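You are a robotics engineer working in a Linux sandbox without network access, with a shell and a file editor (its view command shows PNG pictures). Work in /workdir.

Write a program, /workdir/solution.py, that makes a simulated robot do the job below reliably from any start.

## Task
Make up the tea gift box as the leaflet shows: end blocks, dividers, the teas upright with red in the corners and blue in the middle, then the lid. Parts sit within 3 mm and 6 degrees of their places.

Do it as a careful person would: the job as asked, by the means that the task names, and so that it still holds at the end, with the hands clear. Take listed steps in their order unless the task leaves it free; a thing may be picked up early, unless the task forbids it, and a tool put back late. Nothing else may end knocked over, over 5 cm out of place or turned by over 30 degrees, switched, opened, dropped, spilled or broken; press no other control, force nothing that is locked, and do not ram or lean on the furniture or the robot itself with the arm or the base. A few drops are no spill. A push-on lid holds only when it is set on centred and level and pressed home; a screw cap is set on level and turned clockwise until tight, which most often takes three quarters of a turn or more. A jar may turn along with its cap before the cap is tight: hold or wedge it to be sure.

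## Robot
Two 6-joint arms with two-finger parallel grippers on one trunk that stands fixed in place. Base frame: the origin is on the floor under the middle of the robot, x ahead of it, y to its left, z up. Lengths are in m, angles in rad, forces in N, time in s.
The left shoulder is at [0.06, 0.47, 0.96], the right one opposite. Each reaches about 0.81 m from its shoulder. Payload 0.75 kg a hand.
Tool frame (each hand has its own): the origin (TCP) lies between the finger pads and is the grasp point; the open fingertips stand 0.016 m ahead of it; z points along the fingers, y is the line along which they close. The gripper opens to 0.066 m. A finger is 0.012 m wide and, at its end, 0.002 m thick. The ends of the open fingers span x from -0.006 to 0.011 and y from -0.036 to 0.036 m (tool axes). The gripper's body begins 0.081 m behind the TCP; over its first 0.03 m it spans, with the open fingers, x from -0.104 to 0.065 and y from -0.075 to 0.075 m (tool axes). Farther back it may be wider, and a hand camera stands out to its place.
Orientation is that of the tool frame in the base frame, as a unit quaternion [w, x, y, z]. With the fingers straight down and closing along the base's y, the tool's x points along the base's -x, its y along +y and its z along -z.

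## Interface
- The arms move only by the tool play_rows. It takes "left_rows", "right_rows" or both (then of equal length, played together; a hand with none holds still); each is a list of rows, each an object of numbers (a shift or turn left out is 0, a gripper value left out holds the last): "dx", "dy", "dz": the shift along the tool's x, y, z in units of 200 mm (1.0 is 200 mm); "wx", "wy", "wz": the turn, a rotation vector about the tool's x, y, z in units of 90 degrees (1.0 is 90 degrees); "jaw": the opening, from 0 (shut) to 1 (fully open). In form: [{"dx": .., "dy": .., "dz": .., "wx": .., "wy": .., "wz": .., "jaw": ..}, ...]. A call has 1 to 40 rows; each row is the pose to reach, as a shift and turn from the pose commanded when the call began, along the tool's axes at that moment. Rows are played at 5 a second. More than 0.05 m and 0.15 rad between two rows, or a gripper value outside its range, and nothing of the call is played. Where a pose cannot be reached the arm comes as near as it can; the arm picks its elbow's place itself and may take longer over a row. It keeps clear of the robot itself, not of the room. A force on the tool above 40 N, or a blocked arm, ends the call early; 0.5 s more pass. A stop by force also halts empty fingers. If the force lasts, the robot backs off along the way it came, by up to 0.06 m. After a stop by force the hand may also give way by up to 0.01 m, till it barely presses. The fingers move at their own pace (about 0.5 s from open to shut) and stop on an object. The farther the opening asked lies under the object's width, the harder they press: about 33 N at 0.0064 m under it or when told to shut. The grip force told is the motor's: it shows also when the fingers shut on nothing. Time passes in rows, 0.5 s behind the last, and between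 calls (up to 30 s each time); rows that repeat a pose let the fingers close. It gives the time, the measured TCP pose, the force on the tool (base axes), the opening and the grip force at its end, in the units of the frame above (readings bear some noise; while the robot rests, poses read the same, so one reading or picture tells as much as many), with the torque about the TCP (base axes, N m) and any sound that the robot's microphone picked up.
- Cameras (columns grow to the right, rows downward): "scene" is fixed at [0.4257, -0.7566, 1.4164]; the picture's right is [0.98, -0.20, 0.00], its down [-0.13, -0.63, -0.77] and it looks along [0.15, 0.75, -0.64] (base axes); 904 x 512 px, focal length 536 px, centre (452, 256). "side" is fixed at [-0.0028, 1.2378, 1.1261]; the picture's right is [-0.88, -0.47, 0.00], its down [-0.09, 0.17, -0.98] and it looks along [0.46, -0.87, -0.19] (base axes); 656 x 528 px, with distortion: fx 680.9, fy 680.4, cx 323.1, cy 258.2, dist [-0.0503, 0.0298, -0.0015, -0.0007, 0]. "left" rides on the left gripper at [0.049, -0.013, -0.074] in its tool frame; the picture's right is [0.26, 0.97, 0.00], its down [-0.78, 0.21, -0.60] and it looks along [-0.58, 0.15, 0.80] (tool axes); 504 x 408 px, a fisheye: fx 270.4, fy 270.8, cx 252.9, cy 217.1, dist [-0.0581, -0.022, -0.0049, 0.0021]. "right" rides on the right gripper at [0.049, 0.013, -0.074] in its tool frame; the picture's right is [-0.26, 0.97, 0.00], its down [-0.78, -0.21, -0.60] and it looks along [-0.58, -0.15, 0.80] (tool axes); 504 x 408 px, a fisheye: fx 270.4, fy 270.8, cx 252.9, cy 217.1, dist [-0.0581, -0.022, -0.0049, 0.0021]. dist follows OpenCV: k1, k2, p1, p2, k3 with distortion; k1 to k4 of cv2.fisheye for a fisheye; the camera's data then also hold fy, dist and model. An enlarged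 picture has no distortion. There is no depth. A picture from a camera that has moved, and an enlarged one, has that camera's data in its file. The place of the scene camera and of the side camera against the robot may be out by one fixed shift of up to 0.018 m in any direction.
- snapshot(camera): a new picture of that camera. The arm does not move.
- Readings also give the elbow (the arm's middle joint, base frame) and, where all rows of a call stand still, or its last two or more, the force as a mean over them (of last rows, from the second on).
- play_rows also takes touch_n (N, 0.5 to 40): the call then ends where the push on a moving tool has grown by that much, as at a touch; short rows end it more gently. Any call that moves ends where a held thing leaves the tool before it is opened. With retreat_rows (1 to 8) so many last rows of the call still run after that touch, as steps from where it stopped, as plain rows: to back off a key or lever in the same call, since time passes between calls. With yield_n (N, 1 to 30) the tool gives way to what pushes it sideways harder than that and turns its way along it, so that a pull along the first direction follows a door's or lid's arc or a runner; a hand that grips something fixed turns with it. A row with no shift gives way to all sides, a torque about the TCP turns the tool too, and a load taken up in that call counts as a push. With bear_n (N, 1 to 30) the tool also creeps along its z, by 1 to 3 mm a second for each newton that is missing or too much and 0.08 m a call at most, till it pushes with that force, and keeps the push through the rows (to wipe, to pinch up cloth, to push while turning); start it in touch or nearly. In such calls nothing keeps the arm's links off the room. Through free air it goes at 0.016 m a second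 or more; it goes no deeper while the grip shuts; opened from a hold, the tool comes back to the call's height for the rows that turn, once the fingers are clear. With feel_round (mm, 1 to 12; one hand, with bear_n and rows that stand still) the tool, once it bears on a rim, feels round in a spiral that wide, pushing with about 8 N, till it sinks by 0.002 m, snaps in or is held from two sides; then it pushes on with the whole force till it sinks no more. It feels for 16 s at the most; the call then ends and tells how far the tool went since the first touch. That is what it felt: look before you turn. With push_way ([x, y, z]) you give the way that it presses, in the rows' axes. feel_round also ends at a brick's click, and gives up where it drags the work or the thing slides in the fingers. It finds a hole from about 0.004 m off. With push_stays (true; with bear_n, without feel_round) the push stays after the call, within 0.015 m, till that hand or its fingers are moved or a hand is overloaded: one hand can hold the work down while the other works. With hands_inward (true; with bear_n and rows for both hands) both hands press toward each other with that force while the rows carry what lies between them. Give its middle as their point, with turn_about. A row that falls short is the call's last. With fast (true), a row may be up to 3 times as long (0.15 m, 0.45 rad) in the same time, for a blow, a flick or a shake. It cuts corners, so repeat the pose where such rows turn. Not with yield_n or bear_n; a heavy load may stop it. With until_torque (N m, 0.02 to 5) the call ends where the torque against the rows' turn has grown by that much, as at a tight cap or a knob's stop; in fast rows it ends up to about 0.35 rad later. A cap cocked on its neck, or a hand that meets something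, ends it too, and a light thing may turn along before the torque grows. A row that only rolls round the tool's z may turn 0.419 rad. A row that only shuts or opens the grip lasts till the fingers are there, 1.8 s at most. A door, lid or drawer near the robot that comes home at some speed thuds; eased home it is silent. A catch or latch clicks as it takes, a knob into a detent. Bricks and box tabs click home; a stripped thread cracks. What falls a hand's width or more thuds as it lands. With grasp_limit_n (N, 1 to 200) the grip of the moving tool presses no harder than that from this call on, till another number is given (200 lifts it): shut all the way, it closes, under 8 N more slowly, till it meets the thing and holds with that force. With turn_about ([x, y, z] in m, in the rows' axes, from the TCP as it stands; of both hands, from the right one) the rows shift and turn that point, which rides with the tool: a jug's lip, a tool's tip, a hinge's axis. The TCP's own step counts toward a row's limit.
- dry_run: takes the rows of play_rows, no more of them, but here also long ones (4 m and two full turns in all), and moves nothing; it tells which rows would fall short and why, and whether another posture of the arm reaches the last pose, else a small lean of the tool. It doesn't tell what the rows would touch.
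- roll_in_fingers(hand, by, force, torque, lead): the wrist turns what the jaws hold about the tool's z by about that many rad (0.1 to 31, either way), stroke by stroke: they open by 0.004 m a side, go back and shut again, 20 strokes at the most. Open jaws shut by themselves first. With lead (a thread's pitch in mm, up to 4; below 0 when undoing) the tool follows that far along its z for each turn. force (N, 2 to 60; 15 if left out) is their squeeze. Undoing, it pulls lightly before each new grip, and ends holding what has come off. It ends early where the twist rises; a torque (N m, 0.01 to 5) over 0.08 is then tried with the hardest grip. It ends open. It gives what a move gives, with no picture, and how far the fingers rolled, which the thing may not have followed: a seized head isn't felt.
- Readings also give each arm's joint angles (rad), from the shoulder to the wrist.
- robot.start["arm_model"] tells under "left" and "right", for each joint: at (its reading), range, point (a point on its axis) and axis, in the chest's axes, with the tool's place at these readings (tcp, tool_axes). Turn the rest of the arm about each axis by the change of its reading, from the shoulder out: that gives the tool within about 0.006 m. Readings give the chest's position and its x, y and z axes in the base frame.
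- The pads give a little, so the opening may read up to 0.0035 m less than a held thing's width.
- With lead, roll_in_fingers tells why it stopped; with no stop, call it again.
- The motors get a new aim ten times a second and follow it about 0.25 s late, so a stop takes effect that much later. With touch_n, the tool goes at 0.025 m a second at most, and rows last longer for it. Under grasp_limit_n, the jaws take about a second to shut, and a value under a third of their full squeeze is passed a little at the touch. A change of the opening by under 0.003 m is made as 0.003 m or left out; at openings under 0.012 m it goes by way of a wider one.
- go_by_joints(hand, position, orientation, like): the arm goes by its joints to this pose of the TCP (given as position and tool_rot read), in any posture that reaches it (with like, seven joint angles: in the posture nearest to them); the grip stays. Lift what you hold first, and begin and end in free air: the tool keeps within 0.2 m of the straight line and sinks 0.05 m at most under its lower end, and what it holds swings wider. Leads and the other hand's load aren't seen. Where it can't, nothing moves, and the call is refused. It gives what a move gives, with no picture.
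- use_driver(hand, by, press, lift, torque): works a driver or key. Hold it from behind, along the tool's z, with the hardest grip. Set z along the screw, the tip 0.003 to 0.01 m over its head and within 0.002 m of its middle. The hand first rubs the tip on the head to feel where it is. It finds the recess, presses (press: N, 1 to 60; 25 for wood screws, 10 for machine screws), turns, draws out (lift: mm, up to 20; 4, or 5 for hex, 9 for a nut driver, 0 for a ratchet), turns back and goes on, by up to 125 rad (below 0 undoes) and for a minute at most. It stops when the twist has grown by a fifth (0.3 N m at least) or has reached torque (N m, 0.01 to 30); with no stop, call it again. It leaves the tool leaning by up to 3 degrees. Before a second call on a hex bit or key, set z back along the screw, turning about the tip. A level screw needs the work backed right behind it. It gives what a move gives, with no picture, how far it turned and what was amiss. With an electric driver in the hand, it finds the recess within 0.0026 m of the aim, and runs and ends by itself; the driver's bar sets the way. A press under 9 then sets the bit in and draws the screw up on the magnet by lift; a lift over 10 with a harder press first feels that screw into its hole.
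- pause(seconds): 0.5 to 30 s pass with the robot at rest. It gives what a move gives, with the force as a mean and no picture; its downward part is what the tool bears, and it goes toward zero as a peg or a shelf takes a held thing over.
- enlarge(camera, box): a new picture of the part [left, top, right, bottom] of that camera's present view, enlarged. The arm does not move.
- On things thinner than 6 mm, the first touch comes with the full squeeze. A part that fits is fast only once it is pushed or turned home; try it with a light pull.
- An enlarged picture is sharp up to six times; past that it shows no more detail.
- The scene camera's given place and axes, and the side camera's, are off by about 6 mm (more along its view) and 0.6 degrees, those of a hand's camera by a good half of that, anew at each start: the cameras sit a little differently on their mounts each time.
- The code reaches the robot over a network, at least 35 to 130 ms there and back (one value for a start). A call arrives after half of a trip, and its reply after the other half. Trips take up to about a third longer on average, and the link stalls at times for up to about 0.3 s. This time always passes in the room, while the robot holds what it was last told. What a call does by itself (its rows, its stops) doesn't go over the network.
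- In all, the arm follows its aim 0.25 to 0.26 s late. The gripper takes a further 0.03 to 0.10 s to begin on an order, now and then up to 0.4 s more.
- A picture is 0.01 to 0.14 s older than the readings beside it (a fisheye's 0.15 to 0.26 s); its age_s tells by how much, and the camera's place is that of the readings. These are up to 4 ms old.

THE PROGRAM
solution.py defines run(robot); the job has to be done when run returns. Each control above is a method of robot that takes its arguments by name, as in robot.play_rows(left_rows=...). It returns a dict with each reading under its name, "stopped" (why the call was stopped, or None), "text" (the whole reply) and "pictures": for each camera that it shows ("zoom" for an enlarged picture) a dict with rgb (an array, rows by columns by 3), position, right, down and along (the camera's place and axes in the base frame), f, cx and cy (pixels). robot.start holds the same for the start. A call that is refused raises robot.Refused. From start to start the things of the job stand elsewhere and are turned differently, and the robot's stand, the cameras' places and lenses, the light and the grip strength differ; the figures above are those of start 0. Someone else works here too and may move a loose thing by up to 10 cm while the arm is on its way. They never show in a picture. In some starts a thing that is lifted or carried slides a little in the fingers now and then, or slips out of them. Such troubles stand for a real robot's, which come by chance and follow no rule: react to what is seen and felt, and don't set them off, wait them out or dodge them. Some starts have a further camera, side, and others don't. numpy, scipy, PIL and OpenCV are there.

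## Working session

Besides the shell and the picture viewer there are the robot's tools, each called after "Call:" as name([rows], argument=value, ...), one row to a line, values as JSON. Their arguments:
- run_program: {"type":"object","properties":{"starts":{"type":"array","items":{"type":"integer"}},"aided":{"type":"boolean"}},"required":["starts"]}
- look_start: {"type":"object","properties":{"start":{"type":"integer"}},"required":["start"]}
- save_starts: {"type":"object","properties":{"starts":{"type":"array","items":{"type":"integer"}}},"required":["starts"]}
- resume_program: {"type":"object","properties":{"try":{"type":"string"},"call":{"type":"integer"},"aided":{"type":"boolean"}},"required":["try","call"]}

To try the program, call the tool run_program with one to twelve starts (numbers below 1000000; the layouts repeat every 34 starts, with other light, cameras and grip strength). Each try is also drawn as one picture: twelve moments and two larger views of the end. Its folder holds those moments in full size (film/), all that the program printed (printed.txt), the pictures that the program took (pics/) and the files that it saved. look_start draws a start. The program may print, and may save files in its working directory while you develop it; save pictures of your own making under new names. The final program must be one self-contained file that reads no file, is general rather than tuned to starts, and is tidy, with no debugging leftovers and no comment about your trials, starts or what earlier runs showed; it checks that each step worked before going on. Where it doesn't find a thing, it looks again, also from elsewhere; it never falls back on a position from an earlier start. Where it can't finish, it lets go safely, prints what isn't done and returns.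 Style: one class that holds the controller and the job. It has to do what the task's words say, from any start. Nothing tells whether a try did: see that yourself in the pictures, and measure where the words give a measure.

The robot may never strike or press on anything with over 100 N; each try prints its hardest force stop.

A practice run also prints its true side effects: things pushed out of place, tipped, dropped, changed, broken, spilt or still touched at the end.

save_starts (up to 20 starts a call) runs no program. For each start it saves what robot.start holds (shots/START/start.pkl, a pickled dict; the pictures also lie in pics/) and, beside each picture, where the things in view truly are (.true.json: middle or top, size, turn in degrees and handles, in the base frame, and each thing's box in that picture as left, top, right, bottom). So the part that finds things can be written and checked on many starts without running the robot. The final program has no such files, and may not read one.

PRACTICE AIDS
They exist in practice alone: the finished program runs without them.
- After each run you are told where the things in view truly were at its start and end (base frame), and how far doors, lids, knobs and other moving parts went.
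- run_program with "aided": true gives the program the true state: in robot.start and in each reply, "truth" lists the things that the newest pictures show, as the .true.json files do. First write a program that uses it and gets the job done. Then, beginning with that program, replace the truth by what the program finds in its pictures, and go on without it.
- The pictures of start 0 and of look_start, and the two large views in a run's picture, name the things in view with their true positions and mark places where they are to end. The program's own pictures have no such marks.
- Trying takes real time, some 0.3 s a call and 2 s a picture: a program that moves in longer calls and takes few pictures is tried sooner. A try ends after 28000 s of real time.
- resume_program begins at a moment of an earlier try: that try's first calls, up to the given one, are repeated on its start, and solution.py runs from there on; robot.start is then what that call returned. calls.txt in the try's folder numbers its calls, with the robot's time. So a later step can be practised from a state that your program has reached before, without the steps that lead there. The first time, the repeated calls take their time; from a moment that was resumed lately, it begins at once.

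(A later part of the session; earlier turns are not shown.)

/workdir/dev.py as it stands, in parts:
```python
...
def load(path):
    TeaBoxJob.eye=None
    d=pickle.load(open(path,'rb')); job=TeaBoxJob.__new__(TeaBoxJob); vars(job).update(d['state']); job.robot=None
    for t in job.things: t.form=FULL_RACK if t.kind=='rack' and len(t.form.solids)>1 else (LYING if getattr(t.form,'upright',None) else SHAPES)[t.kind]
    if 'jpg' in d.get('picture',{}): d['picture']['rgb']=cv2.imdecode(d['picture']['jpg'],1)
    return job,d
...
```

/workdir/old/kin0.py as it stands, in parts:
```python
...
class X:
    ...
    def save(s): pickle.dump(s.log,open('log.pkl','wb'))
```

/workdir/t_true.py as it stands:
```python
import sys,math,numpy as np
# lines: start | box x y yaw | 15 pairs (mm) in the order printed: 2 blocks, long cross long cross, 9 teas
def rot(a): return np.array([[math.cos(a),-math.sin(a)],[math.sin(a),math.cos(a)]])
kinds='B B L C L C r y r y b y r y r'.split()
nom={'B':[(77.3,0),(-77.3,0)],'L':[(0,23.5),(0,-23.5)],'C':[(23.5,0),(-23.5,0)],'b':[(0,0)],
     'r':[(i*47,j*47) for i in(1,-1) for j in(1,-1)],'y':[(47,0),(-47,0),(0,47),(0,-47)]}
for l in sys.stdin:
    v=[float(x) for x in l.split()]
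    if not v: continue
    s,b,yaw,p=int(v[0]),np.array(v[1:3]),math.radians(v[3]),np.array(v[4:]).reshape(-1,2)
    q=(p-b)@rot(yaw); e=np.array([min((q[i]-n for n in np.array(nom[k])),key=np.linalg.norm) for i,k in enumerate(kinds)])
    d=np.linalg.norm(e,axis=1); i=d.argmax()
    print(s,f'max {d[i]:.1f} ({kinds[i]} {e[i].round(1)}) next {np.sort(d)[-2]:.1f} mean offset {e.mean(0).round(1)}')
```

Call:
run_program(starts=[123,124,125,126,127,128,129,130,131,132,133,134])

```text
start 123: the program ran to its end; ended at 1149 s after 1066 calls; force stops 0; side effects: none; picture: runs/037_start123/film.png
truly, at the start (base frame, m): tea gift box middle [0.49, 0.121, 0.76], turned -103.0 degrees; grooved end block middle [0.515, -0.031, 0.768], turned -94.0 degrees; grooved end block middle [0.634, -0.103, 0.768], turned -87.0 degrees; long divider middle [0.285, 0.411, 0.768], turned -91.0 degrees; cross divider middle [0.317, 0.411, 0.768], turned -91.0 degrees; long divider middle [0.349, 0.41, 0.768], turned -91.0 degrees; cross divider middle [0.381, 0.41, 0.768], turned -91.0 degrees; little tea carton middle [0.453, -0.149, 0.766], turned -177.0 degrees; tea tube middle [0.512, -0.212, 0.766], turned 78.0 degrees; little tea carton middle [0.698, -0.335, 0.766], turned -165.0 degrees; tea tube middle [0.607, -0.271, 0.766], turned 5.0 degrees; little tea carton middle [0.383, -0.26, 0.766], turned 43.0 degrees; tea tube middle [0.378, -0.184, 0.766], turned 127.0 degrees; little tea carton middle [0.318, 0.035, 0.766], turned -45.0 degrees; tea tube middle [0.641, 0.026, 0.766], turned 32.0 degrees; little tea carton middle [0.499, -0.28, 0.766], turned 104.0 degrees
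truly, at the end (base frame, m): tea gift box middle [0.362, 0.022, 0.76], turned 93.0 degrees; grooved end block middle [0.367, -0.055, 0.772], turned -87.0 degrees; grooved end block middle [0.358, 0.097, 0.772], turned 94.0 degrees; long divider middle [0.386, 0.022, 0.762], turned -87.0 degrees; cross divider middle [0.362, 0.045, 0.762], turned 3.0 degrees; long divider middle [0.34, 0.02, 0.762], turned -87.0 degrees; cross divider middle [0.364, -0.002, 0.762], turned 4.0 degrees; little tea carton middle [0.413, -0.021, 0.77], turned -86.0 degrees; tea tube middle [0.315, 0.02, 0.77], turned 113.0 degrees; little tea carton middle [0.406, 0.072, 0.77], turned -86.0 degrees; tea tube middle [0.411, 0.025, 0.77], turned 39.0 degrees; little tea carton middle [0.363, 0.022, 0.77], turned 92.0 degrees; tea tube middle [0.367, -0.024, 0.77], turned -177.0 degrees; little tea carton middle [0.312, 0.065, 0.77], turned -86.0 degrees; tea tube middle [0.361, 0.069, 0.77], turned -89.0 degrees; little tea carton middle [0.319, -0.029, 0.77], turned -176.0 degrees
Setback: the box has moved
Setback: stopped in row 4 (left hand): the held thing left the tool; the commanded pose is now the measured one
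The gift box is made up.

start 124: the program ran to its end; ended at 1013 s after 983 calls; force stops 0; side effects: none; picture: runs/037_start124/film.png
truly, at the start (base frame, m): tea gift box middle [0.414, 0.158, 0.76], turned -84.0 degrees; grooved end block middle [0.559, -0.026, 0.768], turned -105.0 degrees; grooved end block middle [0.518, -0.083, 0.768], turned -85.0 degrees; long divider middle [0.345, 0.401, 0.768], turned -90.0 degrees; cross divider middle [0.377, 0.401, 0.768], turned -90.0 degrees; long divider middle [0.409, 0.401, 0.768], turned -90.0 degrees; cross divider middle [0.441, 0.401, 0.768], turned -90.0 degrees; little tea carton middle [0.532, -0.258, 0.766], turned -70.0 degrees; tea tube middle [0.406, -0.278, 0.766], turned 5.0 degrees; little tea carton middle [0.31, -0.07, 0.766], turned 100.0 degrees; tea tube middle [0.606, -0.217, 0.766], turned -120.0 degrees; little tea carton middle [0.442, -0.165, 0.766], turned -17.0 degrees; tea tube middle [0.515, -0.187, 0.766], turned 72.0 degrees; little tea carton middle [0.549, -0.328, 0.766], turned -140.0 degrees; tea tube middle [0.46, -0.369, 0.766], turned 142.0 degrees; little tea carton middle [0.35, 0.012, 0.766], turned -120.0 degrees
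truly, at the end (base frame, m): tea gift box middle [0.384, -0.028, 0.76], turned -71.0 degrees; grooved end block middle [0.359, 0.045, 0.772], turned 109.0 degrees; grooved end block middle [0.409, -0.101, 0.772], turned -71.0 degrees; long divider middle [0.406, -0.021, 0.762], turned -71.0 degrees; cross divider middle [0.376, -0.006, 0.762], turned -161.0 degrees; long divider middle [0.362, -0.036, 0.762], turned -71.0 degrees; cross divider middle [0.391, -0.051, 0.762], turned -161.0 degrees; little tea carton middle [0.325, 0.001, 0.77], turned 19.0 degrees; tea tube middle [0.338, -0.044, 0.77], turned 30.0 degrees; little tea carton middle [0.354, -0.087, 0.77], turned 108.0 degrees; tea tube middle [0.428, -0.014, 0.77], turned -109.0 degrees; little tea carton middle [0.384, -0.029, 0.77], turned -72.0 degrees; tea tube middle [0.368, 0.015, 0.77], turned 134.0 degrees; little tea carton middle [0.443, -0.059, 0.77], turned -72.0 degrees; tea tube middle [0.398, -0.073, 0.77], turned -118.0 degrees; little tea carton middle [0.413, 0.031, 0.77], turned -161.0 degrees
Setback: the red is not seen where it should be
Setback: the lid does not go in
The gift box is made up.

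start 125: the program ran to its end; ended at 1013 s after 962 calls; force stops 0; side effects: none; picture: runs/037_start125/film.png
truly, at the start (base frame, m): tea gift box middle [0.448, 0.064, 0.76], turned -71.0 degrees; grooved end block middle [0.649, 0.008, 0.768], turned -7.0 degrees; grooved end block middle [0.603, -0.105, 0.768], turned -89.0 degrees; long divider middle [0.353, 0.378, 0.768], turned -100.0 degrees; cross divider middle [0.385, 0.372, 0.768], turned -100.0 degrees; long divider middle [0.416, 0.367, 0.768], turned -100.0 degrees; cross divider middle [0.448, 0.361, 0.768], turned -100.0 degrees; little tea carton middle [0.374, -0.342, 0.766], turned -82.0 degrees; tea tube middle [0.588, -0.278, 0.766], turned 106.0 degrees; little tea carton middle [0.589, -0.18, 0.766], turned -111.0 degrees; tea tube middle [0.368, -0.109, 0.766], turned 141.0 degrees; little tea carton middle [0.712, -0.427, 0.766], turned -70.0 degrees; tea tube middle [0.52, -0.377, 0.766], turned -100.0 degrees; little tea carton middle [0.736, -0.228, 0.766], turned -15.0 degrees; tea tube middle [0.388, -0.241, 0.766], turned -5.0 degrees; little tea carton middle [0.522, -0.266, 0.766], turned -93.0 degrees
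truly, at the end (base frame, m): tea gift box middle [0.449, 0.011, 0.76], turned -125.0 degrees; grooved end block middle [0.495, 0.073, 0.772], turned 54.0 degrees; grooved end block middle [0.405, -0.053, 0.772], turned -126.0 degrees; long divider middle [0.431, 0.024, 0.762], turned -125.0 degrees; cross divider middle [0.463, 0.029, 0.762], turned 143.0 degrees; long divider middle [0.469, -0.004, 0.762], turned -125.0 degrees; cross divider middle [0.436, -0.009, 0.762], turned 144.0 degrees; little tea carton middle [0.46, -0.054, 0.77], turned -36.0 degrees; tea tube middle [0.488, -0.018, 0.77], turned 141.0 degrees; little tea carton middle [0.515, 0.022, 0.77], turned -125.0 degrees; tea tube middle [0.411, 0.037, 0.77], turned 143.0 degrees; little tea carton middle [0.45, 0.012, 0.77], turned -37.0 degrees; tea tube middle [0.422, -0.028, 0.77], turned -68.0 degrees; little tea carton middle [0.439, 0.078, 0.77], turned -35.0 degrees; tea tube middle [0.476, 0.049, 0.77], turned -99.0 degrees; little tea carton middle [0.385, 0.001, 0.77], turned -35.0 degrees
The gift box is made up.

start 126: the program ran to its end; ended at 986 s after 884 calls; force stops 0; side effects: none; picture: runs/037_start126/film.png
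truly, at the start (base frame, m): tea gift box middle [0.49, 0.12, 0.76], turned -90.0 degrees; grooved end block middle [0.329, 0.047, 0.768], turned 128.0 degrees; grooved end block middle [0.527, -0.032, 0.768], turned 69.0 degrees; long divider middle [0.304, 0.374, 0.768], turned -96.0 degrees; cross divider middle [0.335, 0.371, 0.768], turned -96.0 degrees; long divider middle [0.367, 0.368, 0.768], turned -96.0 degrees; cross divider middle [0.399, 0.364, 0.768], turned -96.0 degrees; little tea carton middle [0.575, -0.145, 0.766], turned -89.0 degrees; tea tube middle [0.608, -0.352, 0.766], turned 8.0 degrees; little tea carton middle [0.62, 0.07, 0.766], turned -149.0 degrees; tea tube middle [0.334, -0.069, 0.766], turned 56.0 degrees; little tea carton middle [0.403, -0.295, 0.766], turned 53.0 degrees; tea tube middle [0.514, -0.387, 0.766], turned -146.0 degrees; little tea carton middle [0.285, -0.149, 0.766], turned 24.0 degrees; tea tube middle [0.579, -0.263, 0.766], turned -60.0 degrees; little tea carton middle [0.421, -0.11, 0.766], turned -55.0 degrees
truly, at the end (base frame, m): tea gift box middle [0.381, 0.055, 0.76], turned 172.0 degrees; grooved end block middle [0.305, 0.066, 0.772], turned 172.0 degrees; grooved end block middle [0.458, 0.043, 0.772], turned -8.0 degrees; long divider middle [0.385, 0.078, 0.762], turned -8.0 degrees; cross divider middle [0.359, 0.058, 0.762], turned -98.0 degrees; long divider middle [0.378, 0.032, 0.762], turned -8.0 degrees; cross divider middle [0.405, 0.052, 0.762], turned -98.0 degrees; little tea carton middle [0.42, 0.002, 0.77], turned -98.0 degrees; tea tube middle [0.428, 0.048, 0.77], turned 0.0 degrees; little tea carton middle [0.435, 0.096, 0.77], turned -99.0 degrees; tea tube middle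 [0.375, 0.009, 0.77], turned 56.0 degrees; little tea carton middle [0.381, 0.055, 0.77], turned 82.0 degrees; tea tube middle [0.334, 0.061, 0.77], turned -146.0 degrees; little tea carton middle [0.34, 0.108, 0.77], turned 82.0 degrees; tea tube middle [0.388, 0.101, 0.77], turned -32.0 degrees; little tea carton middle [0.328, 0.015, 0.77], turned -98.0 degrees
The gift box is made up.

start 127: the program ran to its end; ended at 1019 s after 938 calls; force stops 0; side effects: none; picture: runs/037_start127/film.png
truly, at the start (base frame, m): tea gift box middle [0.489, 0.178, 0.76], turned -3.0 degrees; grooved end block middle [0.519, -0.011, 0.768], turned -95.0 degrees; grooved end block middle [0.51, -0.083, 0.768], turned 106.0 degrees; long divider middle [0.314, 0.408, 0.768], turned -93.0 degrees; cross divider middle [0.346, 0.407, 0.768], turned -93.0 degrees; long divider middle [0.378, 0.405, 0.768], turned -93.0 degrees; cross divider middle [0.41, 0.404, 0.768], turned -93.0 degrees; little tea carton middle [0.424, -0.403, 0.766], turned -17.0 degrees; tea tube middle [0.518, 0.046, 0.766], turned -96.0 degrees; little tea carton middle [0.647, 0.105, 0.766], turned -59.0 degrees; tea tube middle [0.307, 0.012, 0.766], turned -8.0 degrees; little tea carton middle [0.386, -0.224, 0.766], turned -67.0 degrees; tea tube middle [0.699, -0.286, 0.766], turned 2.0 degrees; little tea carton middle [0.661, -0.073, 0.766], turned -50.0 degrees; tea tube middle [0.304, -0.068, 0.766], turned 8.0 degrees; little tea carton middle [0.523, -0.224, 0.766], turned 114.0 degrees
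truly, at the end (base frame, m): tea gift box middle [0.383, -0.021, 0.76], turned -6.0 degrees; grooved end block middle [0.306, -0.014, 0.772], turned 175.0 degrees; grooved end block middle [0.46, -0.029, 0.772], turned -6.0 degrees; long divider middle [0.386, 0.002, 0.762], turned -6.0 degrees; cross divider middle [0.361, -0.019, 0.762], turned -95.0 degrees; long divider middle [0.382, -0.045, 0.762], turned -6.0 degrees; cross divider middle [0.407, -0.024, 0.762], turned -95.0 degrees; little tea carton middle [0.426, -0.073, 0.77], turned -6.0 degrees; tea tube middle [0.387, 0.026, 0.77], turned -124.0 degrees; little tea carton middle [0.435, 0.02, 0.77], turned -6.0 degrees; tea tube middle [0.378, -0.068, 0.77], turned -13.0 degrees; little tea carton middle [0.385, -0.022, 0.77], turned -6.0 degrees; tea tube middle [0.43, -0.026, 0.77], turned 3.0 degrees; little tea carton middle [0.331, -0.063, 0.77], turned -94.0 degrees; tea tube middle [0.337, -0.018, 0.77], turned -42.0 degrees; little tea carton middle [0.341, 0.03, 0.77], turned 85.0 degrees
The gift box is made up.

start 128: the program ran to its end; ended at 1079 s after 1006 calls; force stops 0; side effects: none; picture: runs/037_start128/film.png
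truly, at the start (base frame, m): tea gift box middle [0.386, 0.159, 0.76], turned 63.0 degrees; grooved end block middle [0.534, -0.049, 0.768], turned -103.0 degrees; grooved end block middle [0.532, -0.279, 0.768], turned 117.0 degrees; long divider middle [0.32, 0.424, 0.768], turned -93.0 degrees; cross divider middle [0.352, 0.422, 0.768], turned -93.0 degrees; long divider middle [0.384, 0.421, 0.768], turned -93.0 degrees; cross divider middle [0.416, 0.419, 0.768], turned -93.0 degrees; little tea carton middle [0.353, -0.019, 0.766], turned 62.0 degrees; tea tube middle [0.402, -0.197, 0.766], turned -107.0 degrees; little tea carton middle [0.621, -0.408, 0.766], turned 26.0 degrees; tea tube middle [0.33, -0.099, 0.766], turned -106.0 degrees; little tea carton middle [0.562, -0.167, 0.766], turned -79.0 degrees; tea tube middle [0.637, 0.101, 0.766], turned -169.0 degrees; little tea carton middle [0.331, -0.168, 0.766], turned -163.0 degrees; tea tube middle [0.561, 0.034, 0.766], turned -7.0 degrees; little tea carton middle [0.447, -0.418, 0.766], turned 74.0 degrees
truly, at the end (base frame, m): tea gift box middle [0.41, 0.076, 0.76], turned -22.0 degrees; grooved end block middle [0.482, 0.048, 0.772], turned -22.0 degrees; grooved end block middle [0.339, 0.104, 0.772], turned 158.0 degrees; long divider middle [0.402, 0.054, 0.762], turned -21.0 degrees; cross divider middle [0.389, 0.085, 0.762], turned -112.0 degrees; long divider middle [0.42, 0.098, 0.762], turned -22.0 degrees; cross divider middle [0.433, 0.068, 0.762], turned -111.0 degrees; little tea carton middle [0.35, 0.051, 0.77], turned 159.0 degrees; tea tube middle [0.367, 0.096, 0.77], turned -136.0 degrees; little tea carton middle [0.472, 0.103, 0.77], turned 69.0 degrees;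 tea tube middle [0.393, 0.032, 0.77], turned -121.0 degrees; little tea carton middle [0.411, 0.077, 0.77], turned -22.0 degrees; tea tube middle [0.455, 0.059, 0.77], turned 169.0 degrees; little tea carton middle [0.437, 0.017, 0.77], turned -111.0 degrees; tea tube middle [0.426, 0.12, 0.77], turned -15.0 degrees; little tea carton middle [0.384, 0.138, 0.77], turned 159.0 degrees
Setback: the cross does not go in
The gift box is made up.

start 129: the program ran to its end; ended at 1130 s after 1092 calls; force stops 0; side effects: none; picture: runs/037_start129/film.png
truly, at the start (base frame, m): tea gift box middle [0.613, 0.191, 0.76], turned 97.0 degrees; grooved end block middle [0.575, 0.037, 0.768], turned -116.0 degrees; grooved end block middle [0.6, -0.068, 0.768], turned 82.0 degrees; long divider middle [0.32, 0.298, 0.768], turned -97.0 degrees; cross divider middle [0.352, 0.294, 0.768], turned -97.0 degrees; long divider middle [0.383, 0.29, 0.768], turned -97.0 degrees; cross divider middle [0.415, 0.286, 0.768], turned -97.0 degrees; little tea carton middle [0.318, -0.364, 0.766], turned 61.0 degrees; tea tube middle [0.3, 0.002, 0.766], turned 36.0 degrees; little tea carton middle [0.395, -0.091, 0.766], turned -12.0 degrees; tea tube middle [0.425, -0.171, 0.766], turned -10.0 degrees; little tea carton middle [0.343, -0.187, 0.766], turned 8.0 degrees; tea tube middle [0.418, 0.134, 0.766], turned -12.0 degrees; little tea carton middle [0.476, -0.358, 0.766], turned -165.0 degrees; tea tube middle [0.451, 0.044, 0.766], turned 109.0 degrees; little tea carton middle [0.335, -0.291, 0.766], turned 36.0 degrees
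truly, at the end (base frame, m): tea gift box middle [0.447, 0.029, 0.76], turned 132.0 degrees; grooved end block middle [0.498, -0.029, 0.772], turned -48.0 degrees; grooved end block middle [0.395, 0.086, 0.772], turned 132.0 degrees; long divider middle [0.429, 0.012, 0.762], turned -48.0 degrees; cross divider middle [0.431, 0.046, 0.762], turned -138.0 degrees; long divider middle [0.464, 0.044, 0.762], turned -48.0 degrees; cross divider middle [0.462, 0.011, 0.762], turned -137.0 degrees; little tea carton middle [0.451, 0.097, 0.77], turned 42.0 degrees; tea tube middle [0.482, 0.059, 0.77], turned 40.0 degrees; little tea carton middle [0.38, 0.034, 0.77], turned 42.0 degrees; tea tube middle [0.478, -0.006, 0.77], turned -44.0 degrees; little tea carton middle [0.447, 0.03, 0.77], turned 133.0 degrees; tea tube middle [0.417, 0.065, 0.77], turned -40.0 degrees; little tea carton middle [0.514, 0.026, 0.77], turned -138.0 degrees; tea tube middle [0.412, -0.003, 0.77], turned 114.0 degrees; little tea carton middle [0.443, -0.038, 0.77], turned 41.0 degrees
Setback: the cross does not go in
The gift box is made up.

start 130: the program ran to its end; ended at 741 s after 637 calls; force stops 0; side effects: none; picture: runs/037_start130/film.png
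truly, at the start (base frame, m): tea gift box middle [0.49, 0.12, 0.76], turned -90.0 degrees; grooved end block middle [0.635, 0.039, 0.768], turned 176.0 degrees; grooved end block middle [0.493, -0.11, 0.768], turned 26.0 degrees; long divider middle [0.309, 0.386, 0.768], turned -88.0 degrees; cross divider middle [0.341, 0.387, 0.768], turned -88.0 degrees; long divider middle [0.373, 0.388, 0.768], turned -88.0 degrees; cross divider middle [0.405, 0.39, 0.768], turned -88.0 degrees; little tea carton middle [0.575, -0.391, 0.766], turned -160.0 degrees; tea tube middle [0.314, 0.026, 0.766], turned -141.0 degrees; little tea carton middle [0.33, -0.272, 0.766], turned -146.0 degrees; tea tube middle [0.602, -0.126, 0.766], turned -15.0 degrees; little tea carton middle [0.577, -0.277, 0.766], turned 19.0 degrees; tea tube middle [0.358, -0.141, 0.766], turned -159.0 degrees; little tea carton middle [0.342, -0.046, 0.766], turned 171.0 degrees; tea tube middle [0.696, -0.193, 0.766], turned 137.0 degrees; little tea carton middle [0.491, -0.334, 0.766], turned -88.0 degrees
truly, at the end (base frame, m): tea gift box middle [0.404, 0.059, 0.76], turned -24.0 degrees; grooved end block middle [0.335, 0.091, 0.772], turned 156.0 degrees; grooved end block middle [0.473, 0.027, 0.772], turned -24.0 degrees; long divider middle [0.394, 0.037, 0.762], turned -25.0 degrees; cross divider middle [0.383, 0.069, 0.762], turned 66.0 degrees; long divider middle [0.414, 0.08, 0.762], turned -25.0 degrees; cross divider middle [0.425, 0.049, 0.762], turned 66.0 degrees; little tea carton middle [0.575, -0.391, 0.766], turned -160.0 degrees; tea tube middle [0.447, 0.04, 0.77], turned 150.0 degrees; little tea carton middle [0.33, -0.272, 0.766], turned -146.0 degrees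; tea tube middle [0.424, 0.102, 0.77], turned 21.0 degrees; little tea carton middle [0.577, -0.277, 0.766], turned 19.0 degrees; tea tube middle [0.384, 0.016, 0.77], turned -139.0 degrees; little tea carton middle [0.342, -0.046, 0.766], turned 171.0 degrees; tea tube middle [0.74, -0.155, 0.766], turned 138.0 degrees; little tea carton middle [0.491, -0.334, 0.766], turned -88.0 degrees
Setback: the yellow has moved
Setback: no way is found to move the yellow
Setback: no way is found to move the yellow
Setback: no way is found to move the yellow
Setback: no way is found to move the yellow
Setback: no way is found to move the yellow
Setback: no way is found to move the yellow
Setback: no way is found to move the yellow
Setback: no way is found to move the yellow
Not done, still to be put in: yellow, blue, red, red, red, red, lid

start 131: the program ran to its end; ended at 1403 s after 851 calls; force stops 0; side effects: none; picture: runs/037_start131/film.png
truly, at the start (base frame, m): tea gift box middle [0.39, 0.046, 0.76], turned -40.0 degrees; grooved end block middle [0.621, 0.049, 0.768], turned -180.0 degrees; grooved end block middle [0.638, -0.421, 0.768], turned -115.0 degrees; long divider middle [0.306, 0.265, 0.768], turned -76.0 degrees; cross divider middle [0.337, 0.273, 0.768], turned -76.0 degrees; long divider middle [0.368, 0.28, 0.768], turned -76.0 degrees; cross divider middle [0.399, 0.288, 0.768], turned -76.0 degrees; little tea carton middle [0.44, -0.276, 0.766], turned -172.0 degrees; tea tube middle [0.571, -0.515, 0.766], turned -100.0 degrees; little tea carton middle [0.433, -0.515, 0.766], turned 57.0 degrees; tea tube middle [0.426, -0.405, 0.766], turned 153.0 degrees; little tea carton middle [0.619, -0.16, 0.766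], turned 156.0 degrees; tea tube middle [0.641, -0.288, 0.766], turned 167.0 degrees; little tea carton middle [0.476, -0.204, 0.766], turned 26.0 degrees; tea tube middle [0.314, -0.145, 0.766], turned -100.0 degrees; little tea carton middle [0.736, -0.304, 0.766], turned -109.0 degrees
truly, at the end (base frame, m): tea gift box middle [0.393, 0.045, 0.76], turned -39.0 degrees; grooved end block middle [0.646, 0.108, 0.748], turned -36.0 degrees; grooved end block middle [0.453, -0.003, 0.772], turned -40.0 degrees; long divider middle [0.306, 0.265, 0.768], turned -76.0 degrees; cross divider middle [0.337, 0.273, 0.768], turned -76.0 degrees; long divider middle [0.368, 0.28, 0.768], turned -76.0 degrees; cross divider middle [0.399, 0.288, 0.768], turned -76.0 degrees; little tea carton middle [0.44, -0.276, 0.766], turned -172.0 degrees; tea tube middle [0.571, -0.515, 0.766], turned -100.0 degrees; little tea carton middle [0.433, -0.515, 0.766], turned 57.0 degrees; tea tube middle [0.426, -0.405, 0.766], turned 153.0 degrees; little tea carton middle [0.619, -0.16, 0.766], turned 156.0 degrees; tea tube middle [0.641, -0.288, 0.766], turned 167.0 degrees; little tea carton middle [0.476, -0.204, 0.766], turned 26.0 degrees; tea tube middle [0.314, -0.145, 0.766], turned -100.0 degrees; little tea carton middle [0.736, -0.304, 0.766], turned -109.0 degrees
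Setback: stopped in row 4 (left hand): the held thing left the tool; the commanded pose is now the measured one
Setback: the block does not lie in its place
Setback: the block does not lie in its place
Setback: the block does not lie in its place
Setback: the block does not lie in its place
Setback: the block does not lie in its place
Setback: it is not seen which way round the block stands
Setback: the block does not lie in its place
Setback: the block does not lie in its place
Not done, still to be put in: block, long, long, cross, cross, yellow, yellow, yellow, yellow, blue, red, red, red, red, lid

start 132: the program ran to its end; ended at 923 s after 944 calls; force stops 0; side effects: none; picture: runs/037_start132/film.png
truly, at the start (base frame, m): tea gift box middle [0.407, 0.007, 0.76], turned 78.0 degrees; grooved end block middle [0.586, 0.059, 0.768], turned 89.0 degrees; grooved end block middle [0.413, -0.159, 0.768], turned 101.0 degrees; long divider middle [0.31, 0.288, 0.768], turned -95.0 degrees; cross divider middle [0.342, 0.285, 0.768], turned -95.0 degrees; long divider middle [0.373, 0.282, 0.768], turned -95.0 degrees; cross divider middle [0.405, 0.279, 0.768], turned -95.0 degrees; little tea carton middle [0.453, -0.226, 0.766], turned -58.0 degrees; tea tube middle [0.361, -0.281, 0.766], turned -90.0 degrees; little tea carton middle [0.482, -0.384, 0.766], turned -155.0 degrees; tea tube middle [0.478, -0.498, 0.766], turned -115.0 degrees; little tea carton middle [0.641, -0.121, 0.766], turned 105.0 degrees; tea tube middle [0.544, -0.057, 0.766], turned -23.0 degrees; little tea carton middle [0.533, -0.287, 0.766], turned 33.0 degrees; tea tube middle [0.524, -0.177, 0.766], turned 83.0 degrees; little tea carton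 middle [0.342, -0.397, 0.766], turned 144.0 degrees
truly, at the end (base frame, m): tea gift box middle [0.375, 0.005, 0.76], turned 82.0 degrees; grooved end block middle [0.386, 0.08, 0.772], turned 82.0 degrees; grooved end block middle [0.363, -0.072, 0.772], turned -99.0 degrees; long divider middle [0.351, 0.007, 0.762], turned -98.0 degrees; cross divider middle [0.378, 0.027, 0.762], turned -8.0 degrees; long divider middle [0.398, 0.0, 0.762], turned -98.0 degrees; cross divider middle [0.371, -0.019, 0.762], turned -8.0 degrees; little tea carton middle [0.336, 0.057, 0.77], turned -8.0 degrees; tea tube middle [0.369, -0.042, 0.77], turned -53.0 degrees; little tea carton middle [0.322, -0.036, 0.77], turned -98.0 degrees; tea tube middle [0.328, 0.011, 0.77], turned -55.0 degrees; little tea carton middle [0.376, 0.004, 0.77], turned 172.0 degrees; tea tube middle [0.383, 0.05, 0.77], turned -16.0 degrees; little tea carton middle [0.415, -0.048, 0.77], turned 82.0 degrees; tea tube middle [0.423, -0.002, 0.77], turned 107.0 degrees; little tea carton middle [0.428, 0.045, 0.77], turned 82.0 degrees
Setback: the cross does not go in
Setback: the cross does not go in
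The gift box is made up.

start 133: the program ran to its end; ended at 833 s after 628 calls; force stops 0; side effects: none; picture: runs/037_start133/film.png
truly, at the start (base frame, m): tea gift box middle [0.561, 0.018, 0.76], turned -89.0 degrees; grooved end block middle [0.7, 0.144, 0.768], turned -175.0 degrees; grooved end block middle [0.569, -0.224, 0.768], turned -96.0 degrees; long divider middle [0.348, 0.291, 0.768], turned -79.0 degrees; cross divider middle [0.379, 0.297, 0.768], turned -79.0 degrees; long divider middle [0.411, 0.303, 0.768], turned -79.0 degrees; cross divider middle [0.442, 0.309, 0.768], turned -79.0 degrees; little tea carton middle [0.375, -0.44, 0.766], turned 77.0 degrees; tea tube middle [0.627, -0.164, 0.766], turned 47.0 degrees; little tea carton middle [0.529, -0.301, 0.766], turned 89.0 degrees; tea tube middle [0.581, -0.477, 0.766], turned -32.0 degrees; little tea carton middle [0.365, -0.162, 0.766], turned 105.0 degrees; tea tube middle [0.527, -0.12, 0.766], turned -130.0 degrees; little tea carton middle [0.362, 0.036, 0.766], turned -144.0 degrees; tea tube middle [0.774, -0.352, 0.766], turned 162.0 degrees; little tea carton middle [0.662, -0.479, 0.766], turned -171.0 degrees
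truly, at the end (base frame, m): tea gift box middle [0.492, 0.031, 0.76], turned -66.0 degrees; grooved end block middle [0.47, 0.084, 0.752], turned 117.0 degrees; grooved end block middle [0.523, -0.038, 0.772], turned -66.0 degrees; long divider middle [0.346, 0.291, 0.768], turned -79.0 degrees; cross divider middle [0.378, 0.297, 0.768], turned -79.0 degrees; long divider middle [0.64, 0.284, 0.758], turned -19.0 degrees; cross divider middle [0.441, 0.309, 0.768], turned -79.0 degrees; little tea carton middle [0.375, -0.44, 0.766], turned 77.0 degrees; tea tube middle [0.627, -0.164, 0.766], turned 47.0 degrees; little tea carton middle [0.529, -0.301, 0.766], turned 89.0 degrees; tea tube middle [0.581, -0.477, 0.766], turned -32.0 degrees; little tea carton middle [0.365, -0.162, 0.766], turned 105.0 degrees; tea tube middle [0.527, -0.12, 0.766], turned -130.0 degrees; little tea carton middle [0.362, 0.036, 0.766], turned -144.0 degrees; tea tube middle [0.774, -0.352, 0.766], turned 162.0 degrees; little tea carton middle [0.662, -0.479, 0.766], turned -171.0 degrees
Setback: the long does not go in
Setback: the long does not go in
Setback: the long does not go in
Setback: the long does not go in
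Setback: the long does not go in
Setback: the long does not go in
Setback: the long does not go in
Setback: the long does not go in
Setback: the long does not go in
Not done, still to be put in: long, long, cross, cross, yellow, yellow, yellow, yellow, blue, red, red, red, red, lid

start 134: the program ran to its end; ended at 982 s after 926 calls; force stops 0; side effects: none; picture: runs/037_start134/film.png
truly, at the start (base frame, m): tea gift box middle [0.561, -0.027, 0.76], turned 151.0 degrees; grooved end block middle [0.647, -0.163, 0.768], turned -89.0 degrees; grooved end block middle [0.706, -0.295, 0.768], turned 45.0 degrees; long divider middle [0.403, 0.25, 0.768], turned -85.0 degrees; cross divider middle [0.435, 0.253, 0.768], turned -85.0 degrees; long divider middle [0.467, 0.256, 0.768], turned -85.0 degrees; cross divider middle [0.499, 0.259, 0.768], turned -85.0 degrees; little tea carton middle [0.494, -0.386, 0.766], turned 40.0 degrees; tea tube middle [0.385, -0.204, 0.766], turned 146.0 degrees; little tea carton middle [0.585, -0.258, 0.766], turned -55.0 degrees; tea tube middle [0.593, -0.339, 0.766], turned -168.0 degrees; little tea carton middle [0.578, -0.451, 0.766], turned 161.0 degrees; tea tube middle [0.7, -0.456, 0.766], turned -1.0 degrees; little tea carton middle [0.459, -0.203, 0.766], turned 11.0 degrees; tea tube middle [0.598, -0.533, 0.766], turned -96.0 degrees; little tea carton middle [0.443, -0.295, 0.766], turned -36.0 degrees
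truly, at the end (base frame, m): tea gift box middle [0.461, -0.026, 0.76], turned 108.0 degrees; grooved end block middle [0.485, -0.099, 0.772], turned -72.0 degrees; grooved end block middle [0.437, 0.047, 0.772], turned 108.0 degrees; long divider middle [0.483, -0.019, 0.762], turned -72.0 degrees; cross divider middle [0.468, -0.048, 0.762], turned 18.0 degrees; long divider middle [0.439, -0.033, 0.762], turned -72.0 degrees; cross divider middle [0.454, -0.003, 0.762], turned 18.0 degrees; little tea carton middle [0.52, -0.056, 0.77], turned 18.0 degrees; tea tube middle [0.416, -0.04, 0.77], turned 141.0 degrees; little tea carton middle [0.401, 0.004, 0.77], turned 18.0 degrees; tea tube middle [0.505, -0.012, 0.77], turned -135.0 degrees; little tea carton middle [0.459, -0.026, 0.77], turned -162.0 degrees; tea tube middle [0.446, 0.019, 0.77], turned 93.0 degrees; little tea carton middle [0.43, -0.086, 0.77], turned 108.0 degrees; tea tube middle [0.474, -0.071, 0.77], turned 8.0 degrees; little tea carton middle [0.491, 0.033, 0.77], turned -162.0 degrees
Setback: the blue does not go in
The gift box is made up.
```

```bash
cd /workdir && python t_true.py <<E
123 362 22 93 367 -55 358 97 386 22 362 45 340 20 364 -2 413 -21 315 20 406 72 411 25 363 22 367 -24 312 65 361 69 319 -29
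124 384 -28 -71 359 45 409 -101 406 -21 376 -6 362 -36 391 -51 325 1 338 -44 354 -87 428 -14 384 -29 368 15 443 -59 398 -73 413 31
125 449 11 -125 495 73 405 -53 431 24 463 29 469 -4 436 -9 460 -54 488 -18 515 22 411 37 450 12 422 -28 439 78 476 49 385 1
126 381 55 172 305 66 458 43 385 78 359 58 378 32 405 52 420 2 428 48 435 96 375 9 381 55 334 61 340 108 388 101 328 15
127 383 -21 -6 306 -14 460 -29 386 2 361 -19 382 -45 407 -24 426 -73 387 26 435 20 378 -68 385 -22 430 -26 331 -63 337 -18 341 30
128 410 76 -22 482 48 339 104 402 54 389 85 420 98 433 68 350 51 367 96 472 103 393 32 411 77 455 59 437 17 426 120 384 138
129 447 29 132 498 -29 395 86 429 12 431 46 464 44 462 11 451 97 482 59 380 34 478 -6 447 30 417 65 514 26 412 -3 443 -38
132 375 5 82 386 80 363 -72 351 7 378 27 398 0 371 -19 336 57 369 -42 322 -36 328 11 376 4 383 50 415 -48 423 -2 428 45
134 461 -26 108 485 -99 437 47 483 -19 468 -48 439 -33 454 -3 520 -56 416 -40 401 4 505 -12 459 -26 446 19 430 -86 474 -71 491 33
E
ls runs/037_start133; head -30 runs/037_start133/calls.txt | cut -c1-150; cat tail.py | head -120
```

```text
123 max 2.7 (y [ 0.8 -2.6]) next 2.2 mean offset [-0.3 -0.9]
124 max 2.0 (r [ 1.5 -1.3]) next 1.7 mean offset [ 0.4 -0.6]
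125 max 2.2 (r [-2.1  0.4]) next 2.1 mean offset [-0.1  0.8]
126 max 1.4 (r [-0.8 -1.1]) next 1.3 mean offset [-0.3  0. ]
127 max 2.2 (b [ 2.1 -0.8]) next 2.1 mean offset [ 0.5 -0.5]
128 max 2.5 (y [-0.4  2.4]) next 2.4 mean offset [0.4 0.9]
129 max 1.8 (y [-0.2 -1.8]) next 1.7 mean offset [0.  0.1]
132 max 2.1 (y [-1.3 -1.7]) next 1.8 mean offset [-0.8 -0.3]
134 max 2.0 (b [0.6 1.9]) next 1.6 mean offset [0.1 0.4]
calls.txt
film
film.png
pics
printed.txt
solution.py
1 0.8 s go_by_joints
2 1.6 s go_by_joints
3 5.4 s play_rows
4 8.2 s play_rows
5 9.2 s pause
6 9.3 s enlarge
7 11.3 s play_rows
8 12.4 s pause
9 12.5 s enlarge
10 14.4 s play_rows
11 15.7 s pause
12 15.8 s enlarge
13 17.3 s play_rows
14 18.4 s pause
15 18.5 s enlarge
16 21.3 s play_rows
17 40.7 s play_rows
18 41.8 s pause
19 41.8 s enlarge
20 43.7 s play_rows
21 44.8 s pause
22 44.9 s enlarge
23 47.0 s play_rows
24 48.1 s pause
25 48.2 s enlarge
26 50.2 s play_rows
27 51.3 s pause
28 51.3 s enlarge
29 53.1 s play_rows
30 54.2 s pause


# ================================================================ DEV
import pickle, time, os, traceback, copy
cv2.setNumThreads(1)
np.set_printoptions(precision=2, suppress=True, linewidth=200)
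U6 = np.array([MM] * 3 + [DEG] * 3)


class Spy:
    def __init__(s, robot):
        s.robot, s.start, s.Refused, s.log, s.n, s.tag = robot, robot.start, robot.Refused, [], 0, ''

    def __getattr__(s, name):
        def call(**k):
            s.n += 1
            r = getattr(s.robot, name)(**k)
            s.last = r
            e = {a: b for a, b in r.items() if a != 'pictures'}
            e.update(name=name, n=s.n, tag=s.tag, args={a: b for a, b in k.items() if not a.endswith('_rows')})
            s.log.append(e)
            if r.get('stopped'):
                print(f'#{s.n} t=0 STOPPED', r['stopped'], file=open('log.txt', 'a'))
            return r
        return call


def state_of(job):
    return {k: v for k, v in vars(job).items() if k not in ('robot', 'reply')} | {
        'reply': {a: b for a, b in job.reply.items() if a != 'pictures'}}


def dump(job, name, **more):
    os.makedirs('st', exist_ok=True)
    if 'picture' in more:
        more['picture'] = dict(more['picture'], rgb=None, jpg=cv2.imencode('.jpg', more['picture']['rgb'], [cv2.IMWRITE_JPEG_QUALITY, 97, cv2.IMWRITE_JPEG_SAMPLING_FACTOR, cv2.IMWRITE_JPEG_SAMPLING_FACTOR_444])[1])
    pickle.dump(dict(state=state_of(job), n=job.robot.n, **more), open(f'st/{name}.pkl', 'wb'))
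```

View /workdir/runs/037_start133/film.png

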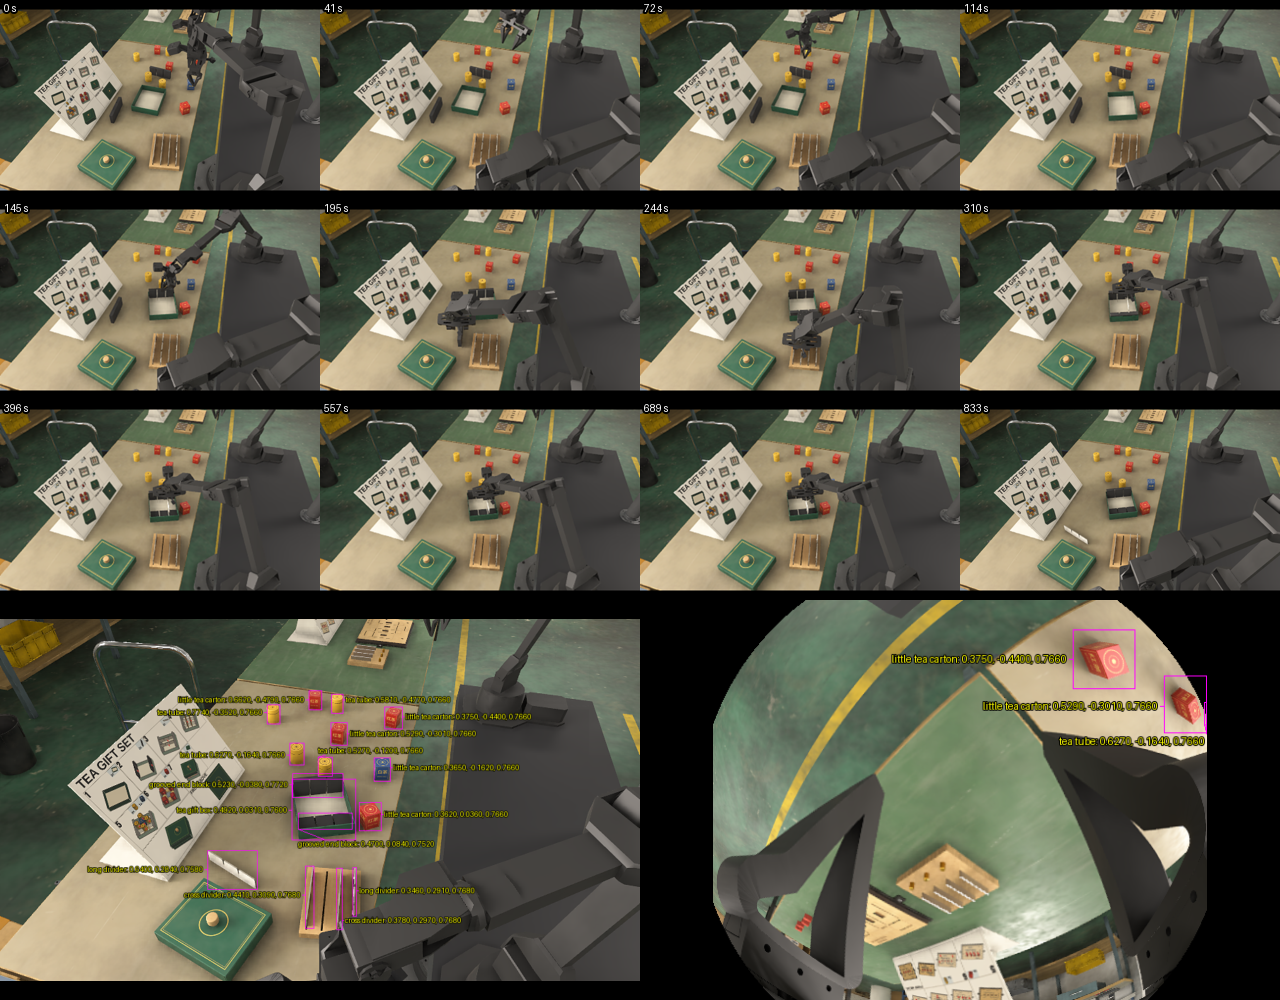

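```bash
cd /workdir && cat > t_seq.py <<'E'
"""t_seq.py RUN t0 t1 [cols] [W] [h|s]: montage of the program's pictures between two robot times"""
import sys,glob,json
from PIL import Image,ImageDraw
d='runs/'+sys.argv[1]; t0,t1=float(sys.argv[2]),float(sys.argv[3]); C=int(sys.argv[4]) if len(sys.argv)>4 else 6; W=int(sys.argv[5]) if len(sys.argv)>5 else 220
which=sys.argv[6] if len(sys.argv)>6 else 'hs'
calls=[l.split() for l in open(d+'/calls.txt')]
en=[(int(c[0]),float(c[1])) for c in calls if c[3]=='enlarge']
fs=sorted(glob.glob(d+'/pics/*zoom.png'),key=lambda s:int(s.split('/')[-1].split('_')[0]))
off=len(en)-len(fs)
sel=[(n,t,f) for (n,t),f in zip(en[off:],fs) if t0<=t<=t1 and 'hs'[json.load(open(f[:-3]+'json'))['position'][2]>1.3] in which]
M=Image.new('RGB',(W*C,W*((len(sel)+C-1)//C)))
for k,(n,t,f) in enumerate(sel):
    im=Image.open(f).convert('RGB').resize((W,W),Image.LANCZOS); ImageDraw.Draw(im).text((3,3),f'#{n} {t:.0f}s {f.split("/")[-1][:-9]}',fill=(255,255,0))
    M.paste(im,(W*(k%C),W*(k//C)))
M.save('v/seq.png'); print(len(en),len(fs),len(sel))
E
python t_seq.py 037_start133 165 275 6 215
```

```text
236 236 34
```

View /workdir/v/seq.png

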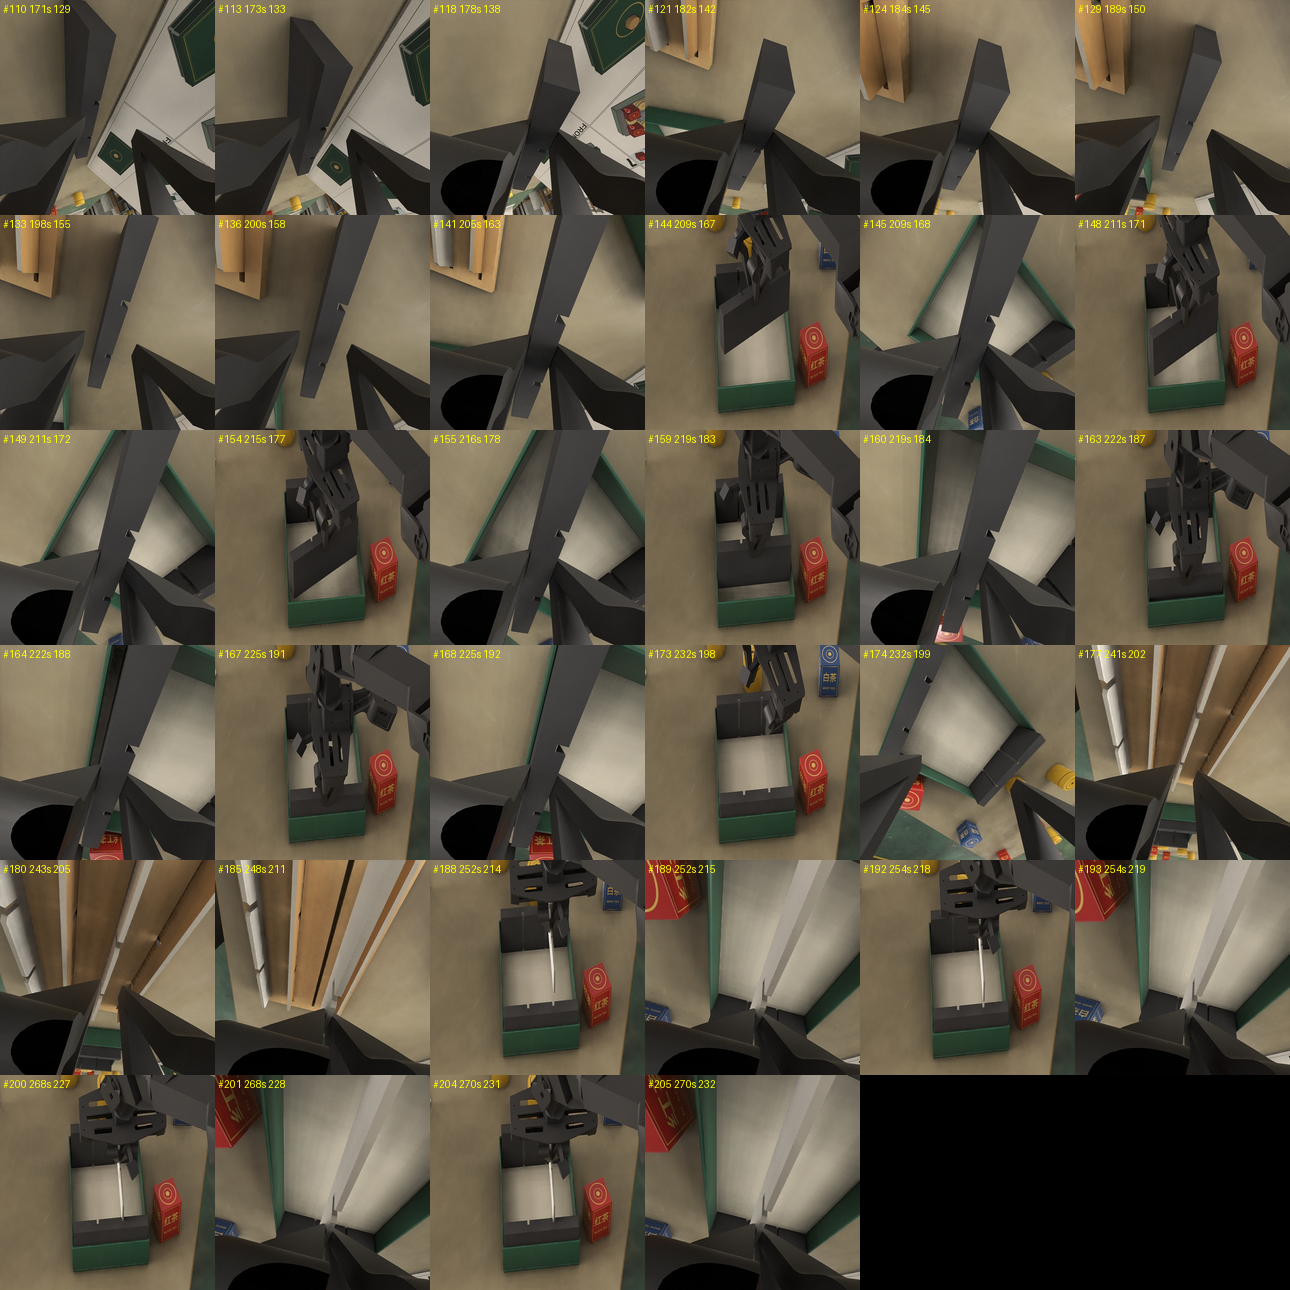

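```bash
cd /workdir && python t_seq.py 037_start133 266 420 7 184 s
```

```text
236 236 23
```

View /workdir/v/seq.png

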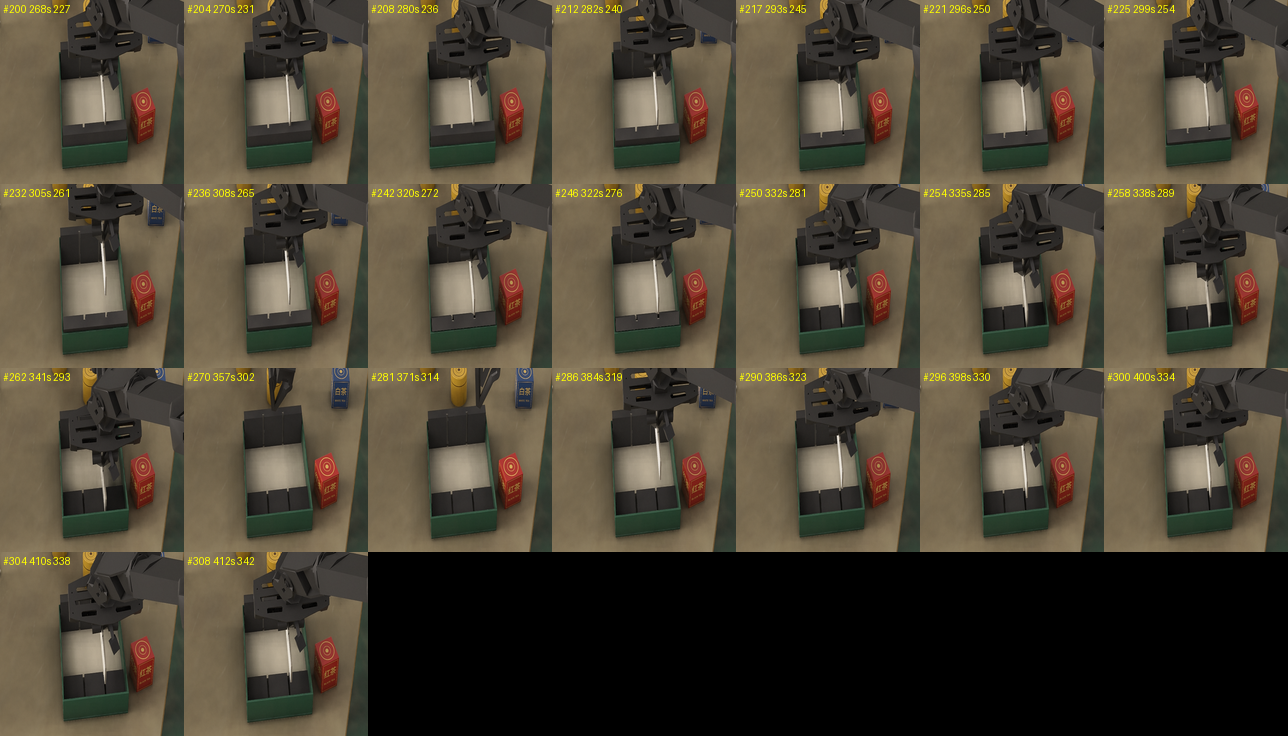

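```bash
cd /workdir && python - <<'E'
from PIL import Image
M=Image.new('RGB',(1280,400))
for k,s in enumerate((130,131)):
    M.paste(Image.open(f'runs/037_start{s}/film.png').crop((0,600,640,1000)),(640*k,0))
M.save('v/two.png')
E
grep -n "play_rows\|go_by" runs/037_start131/calls.txt | sed -n 1,3p; python t_seq.py 037_start131 60 215 7 184 h
```

```text
1:1 0.8 s go_by_joints
2:2 1.7 s go_by_joints
3:3 5.3 s play_rows
279 279 25
```

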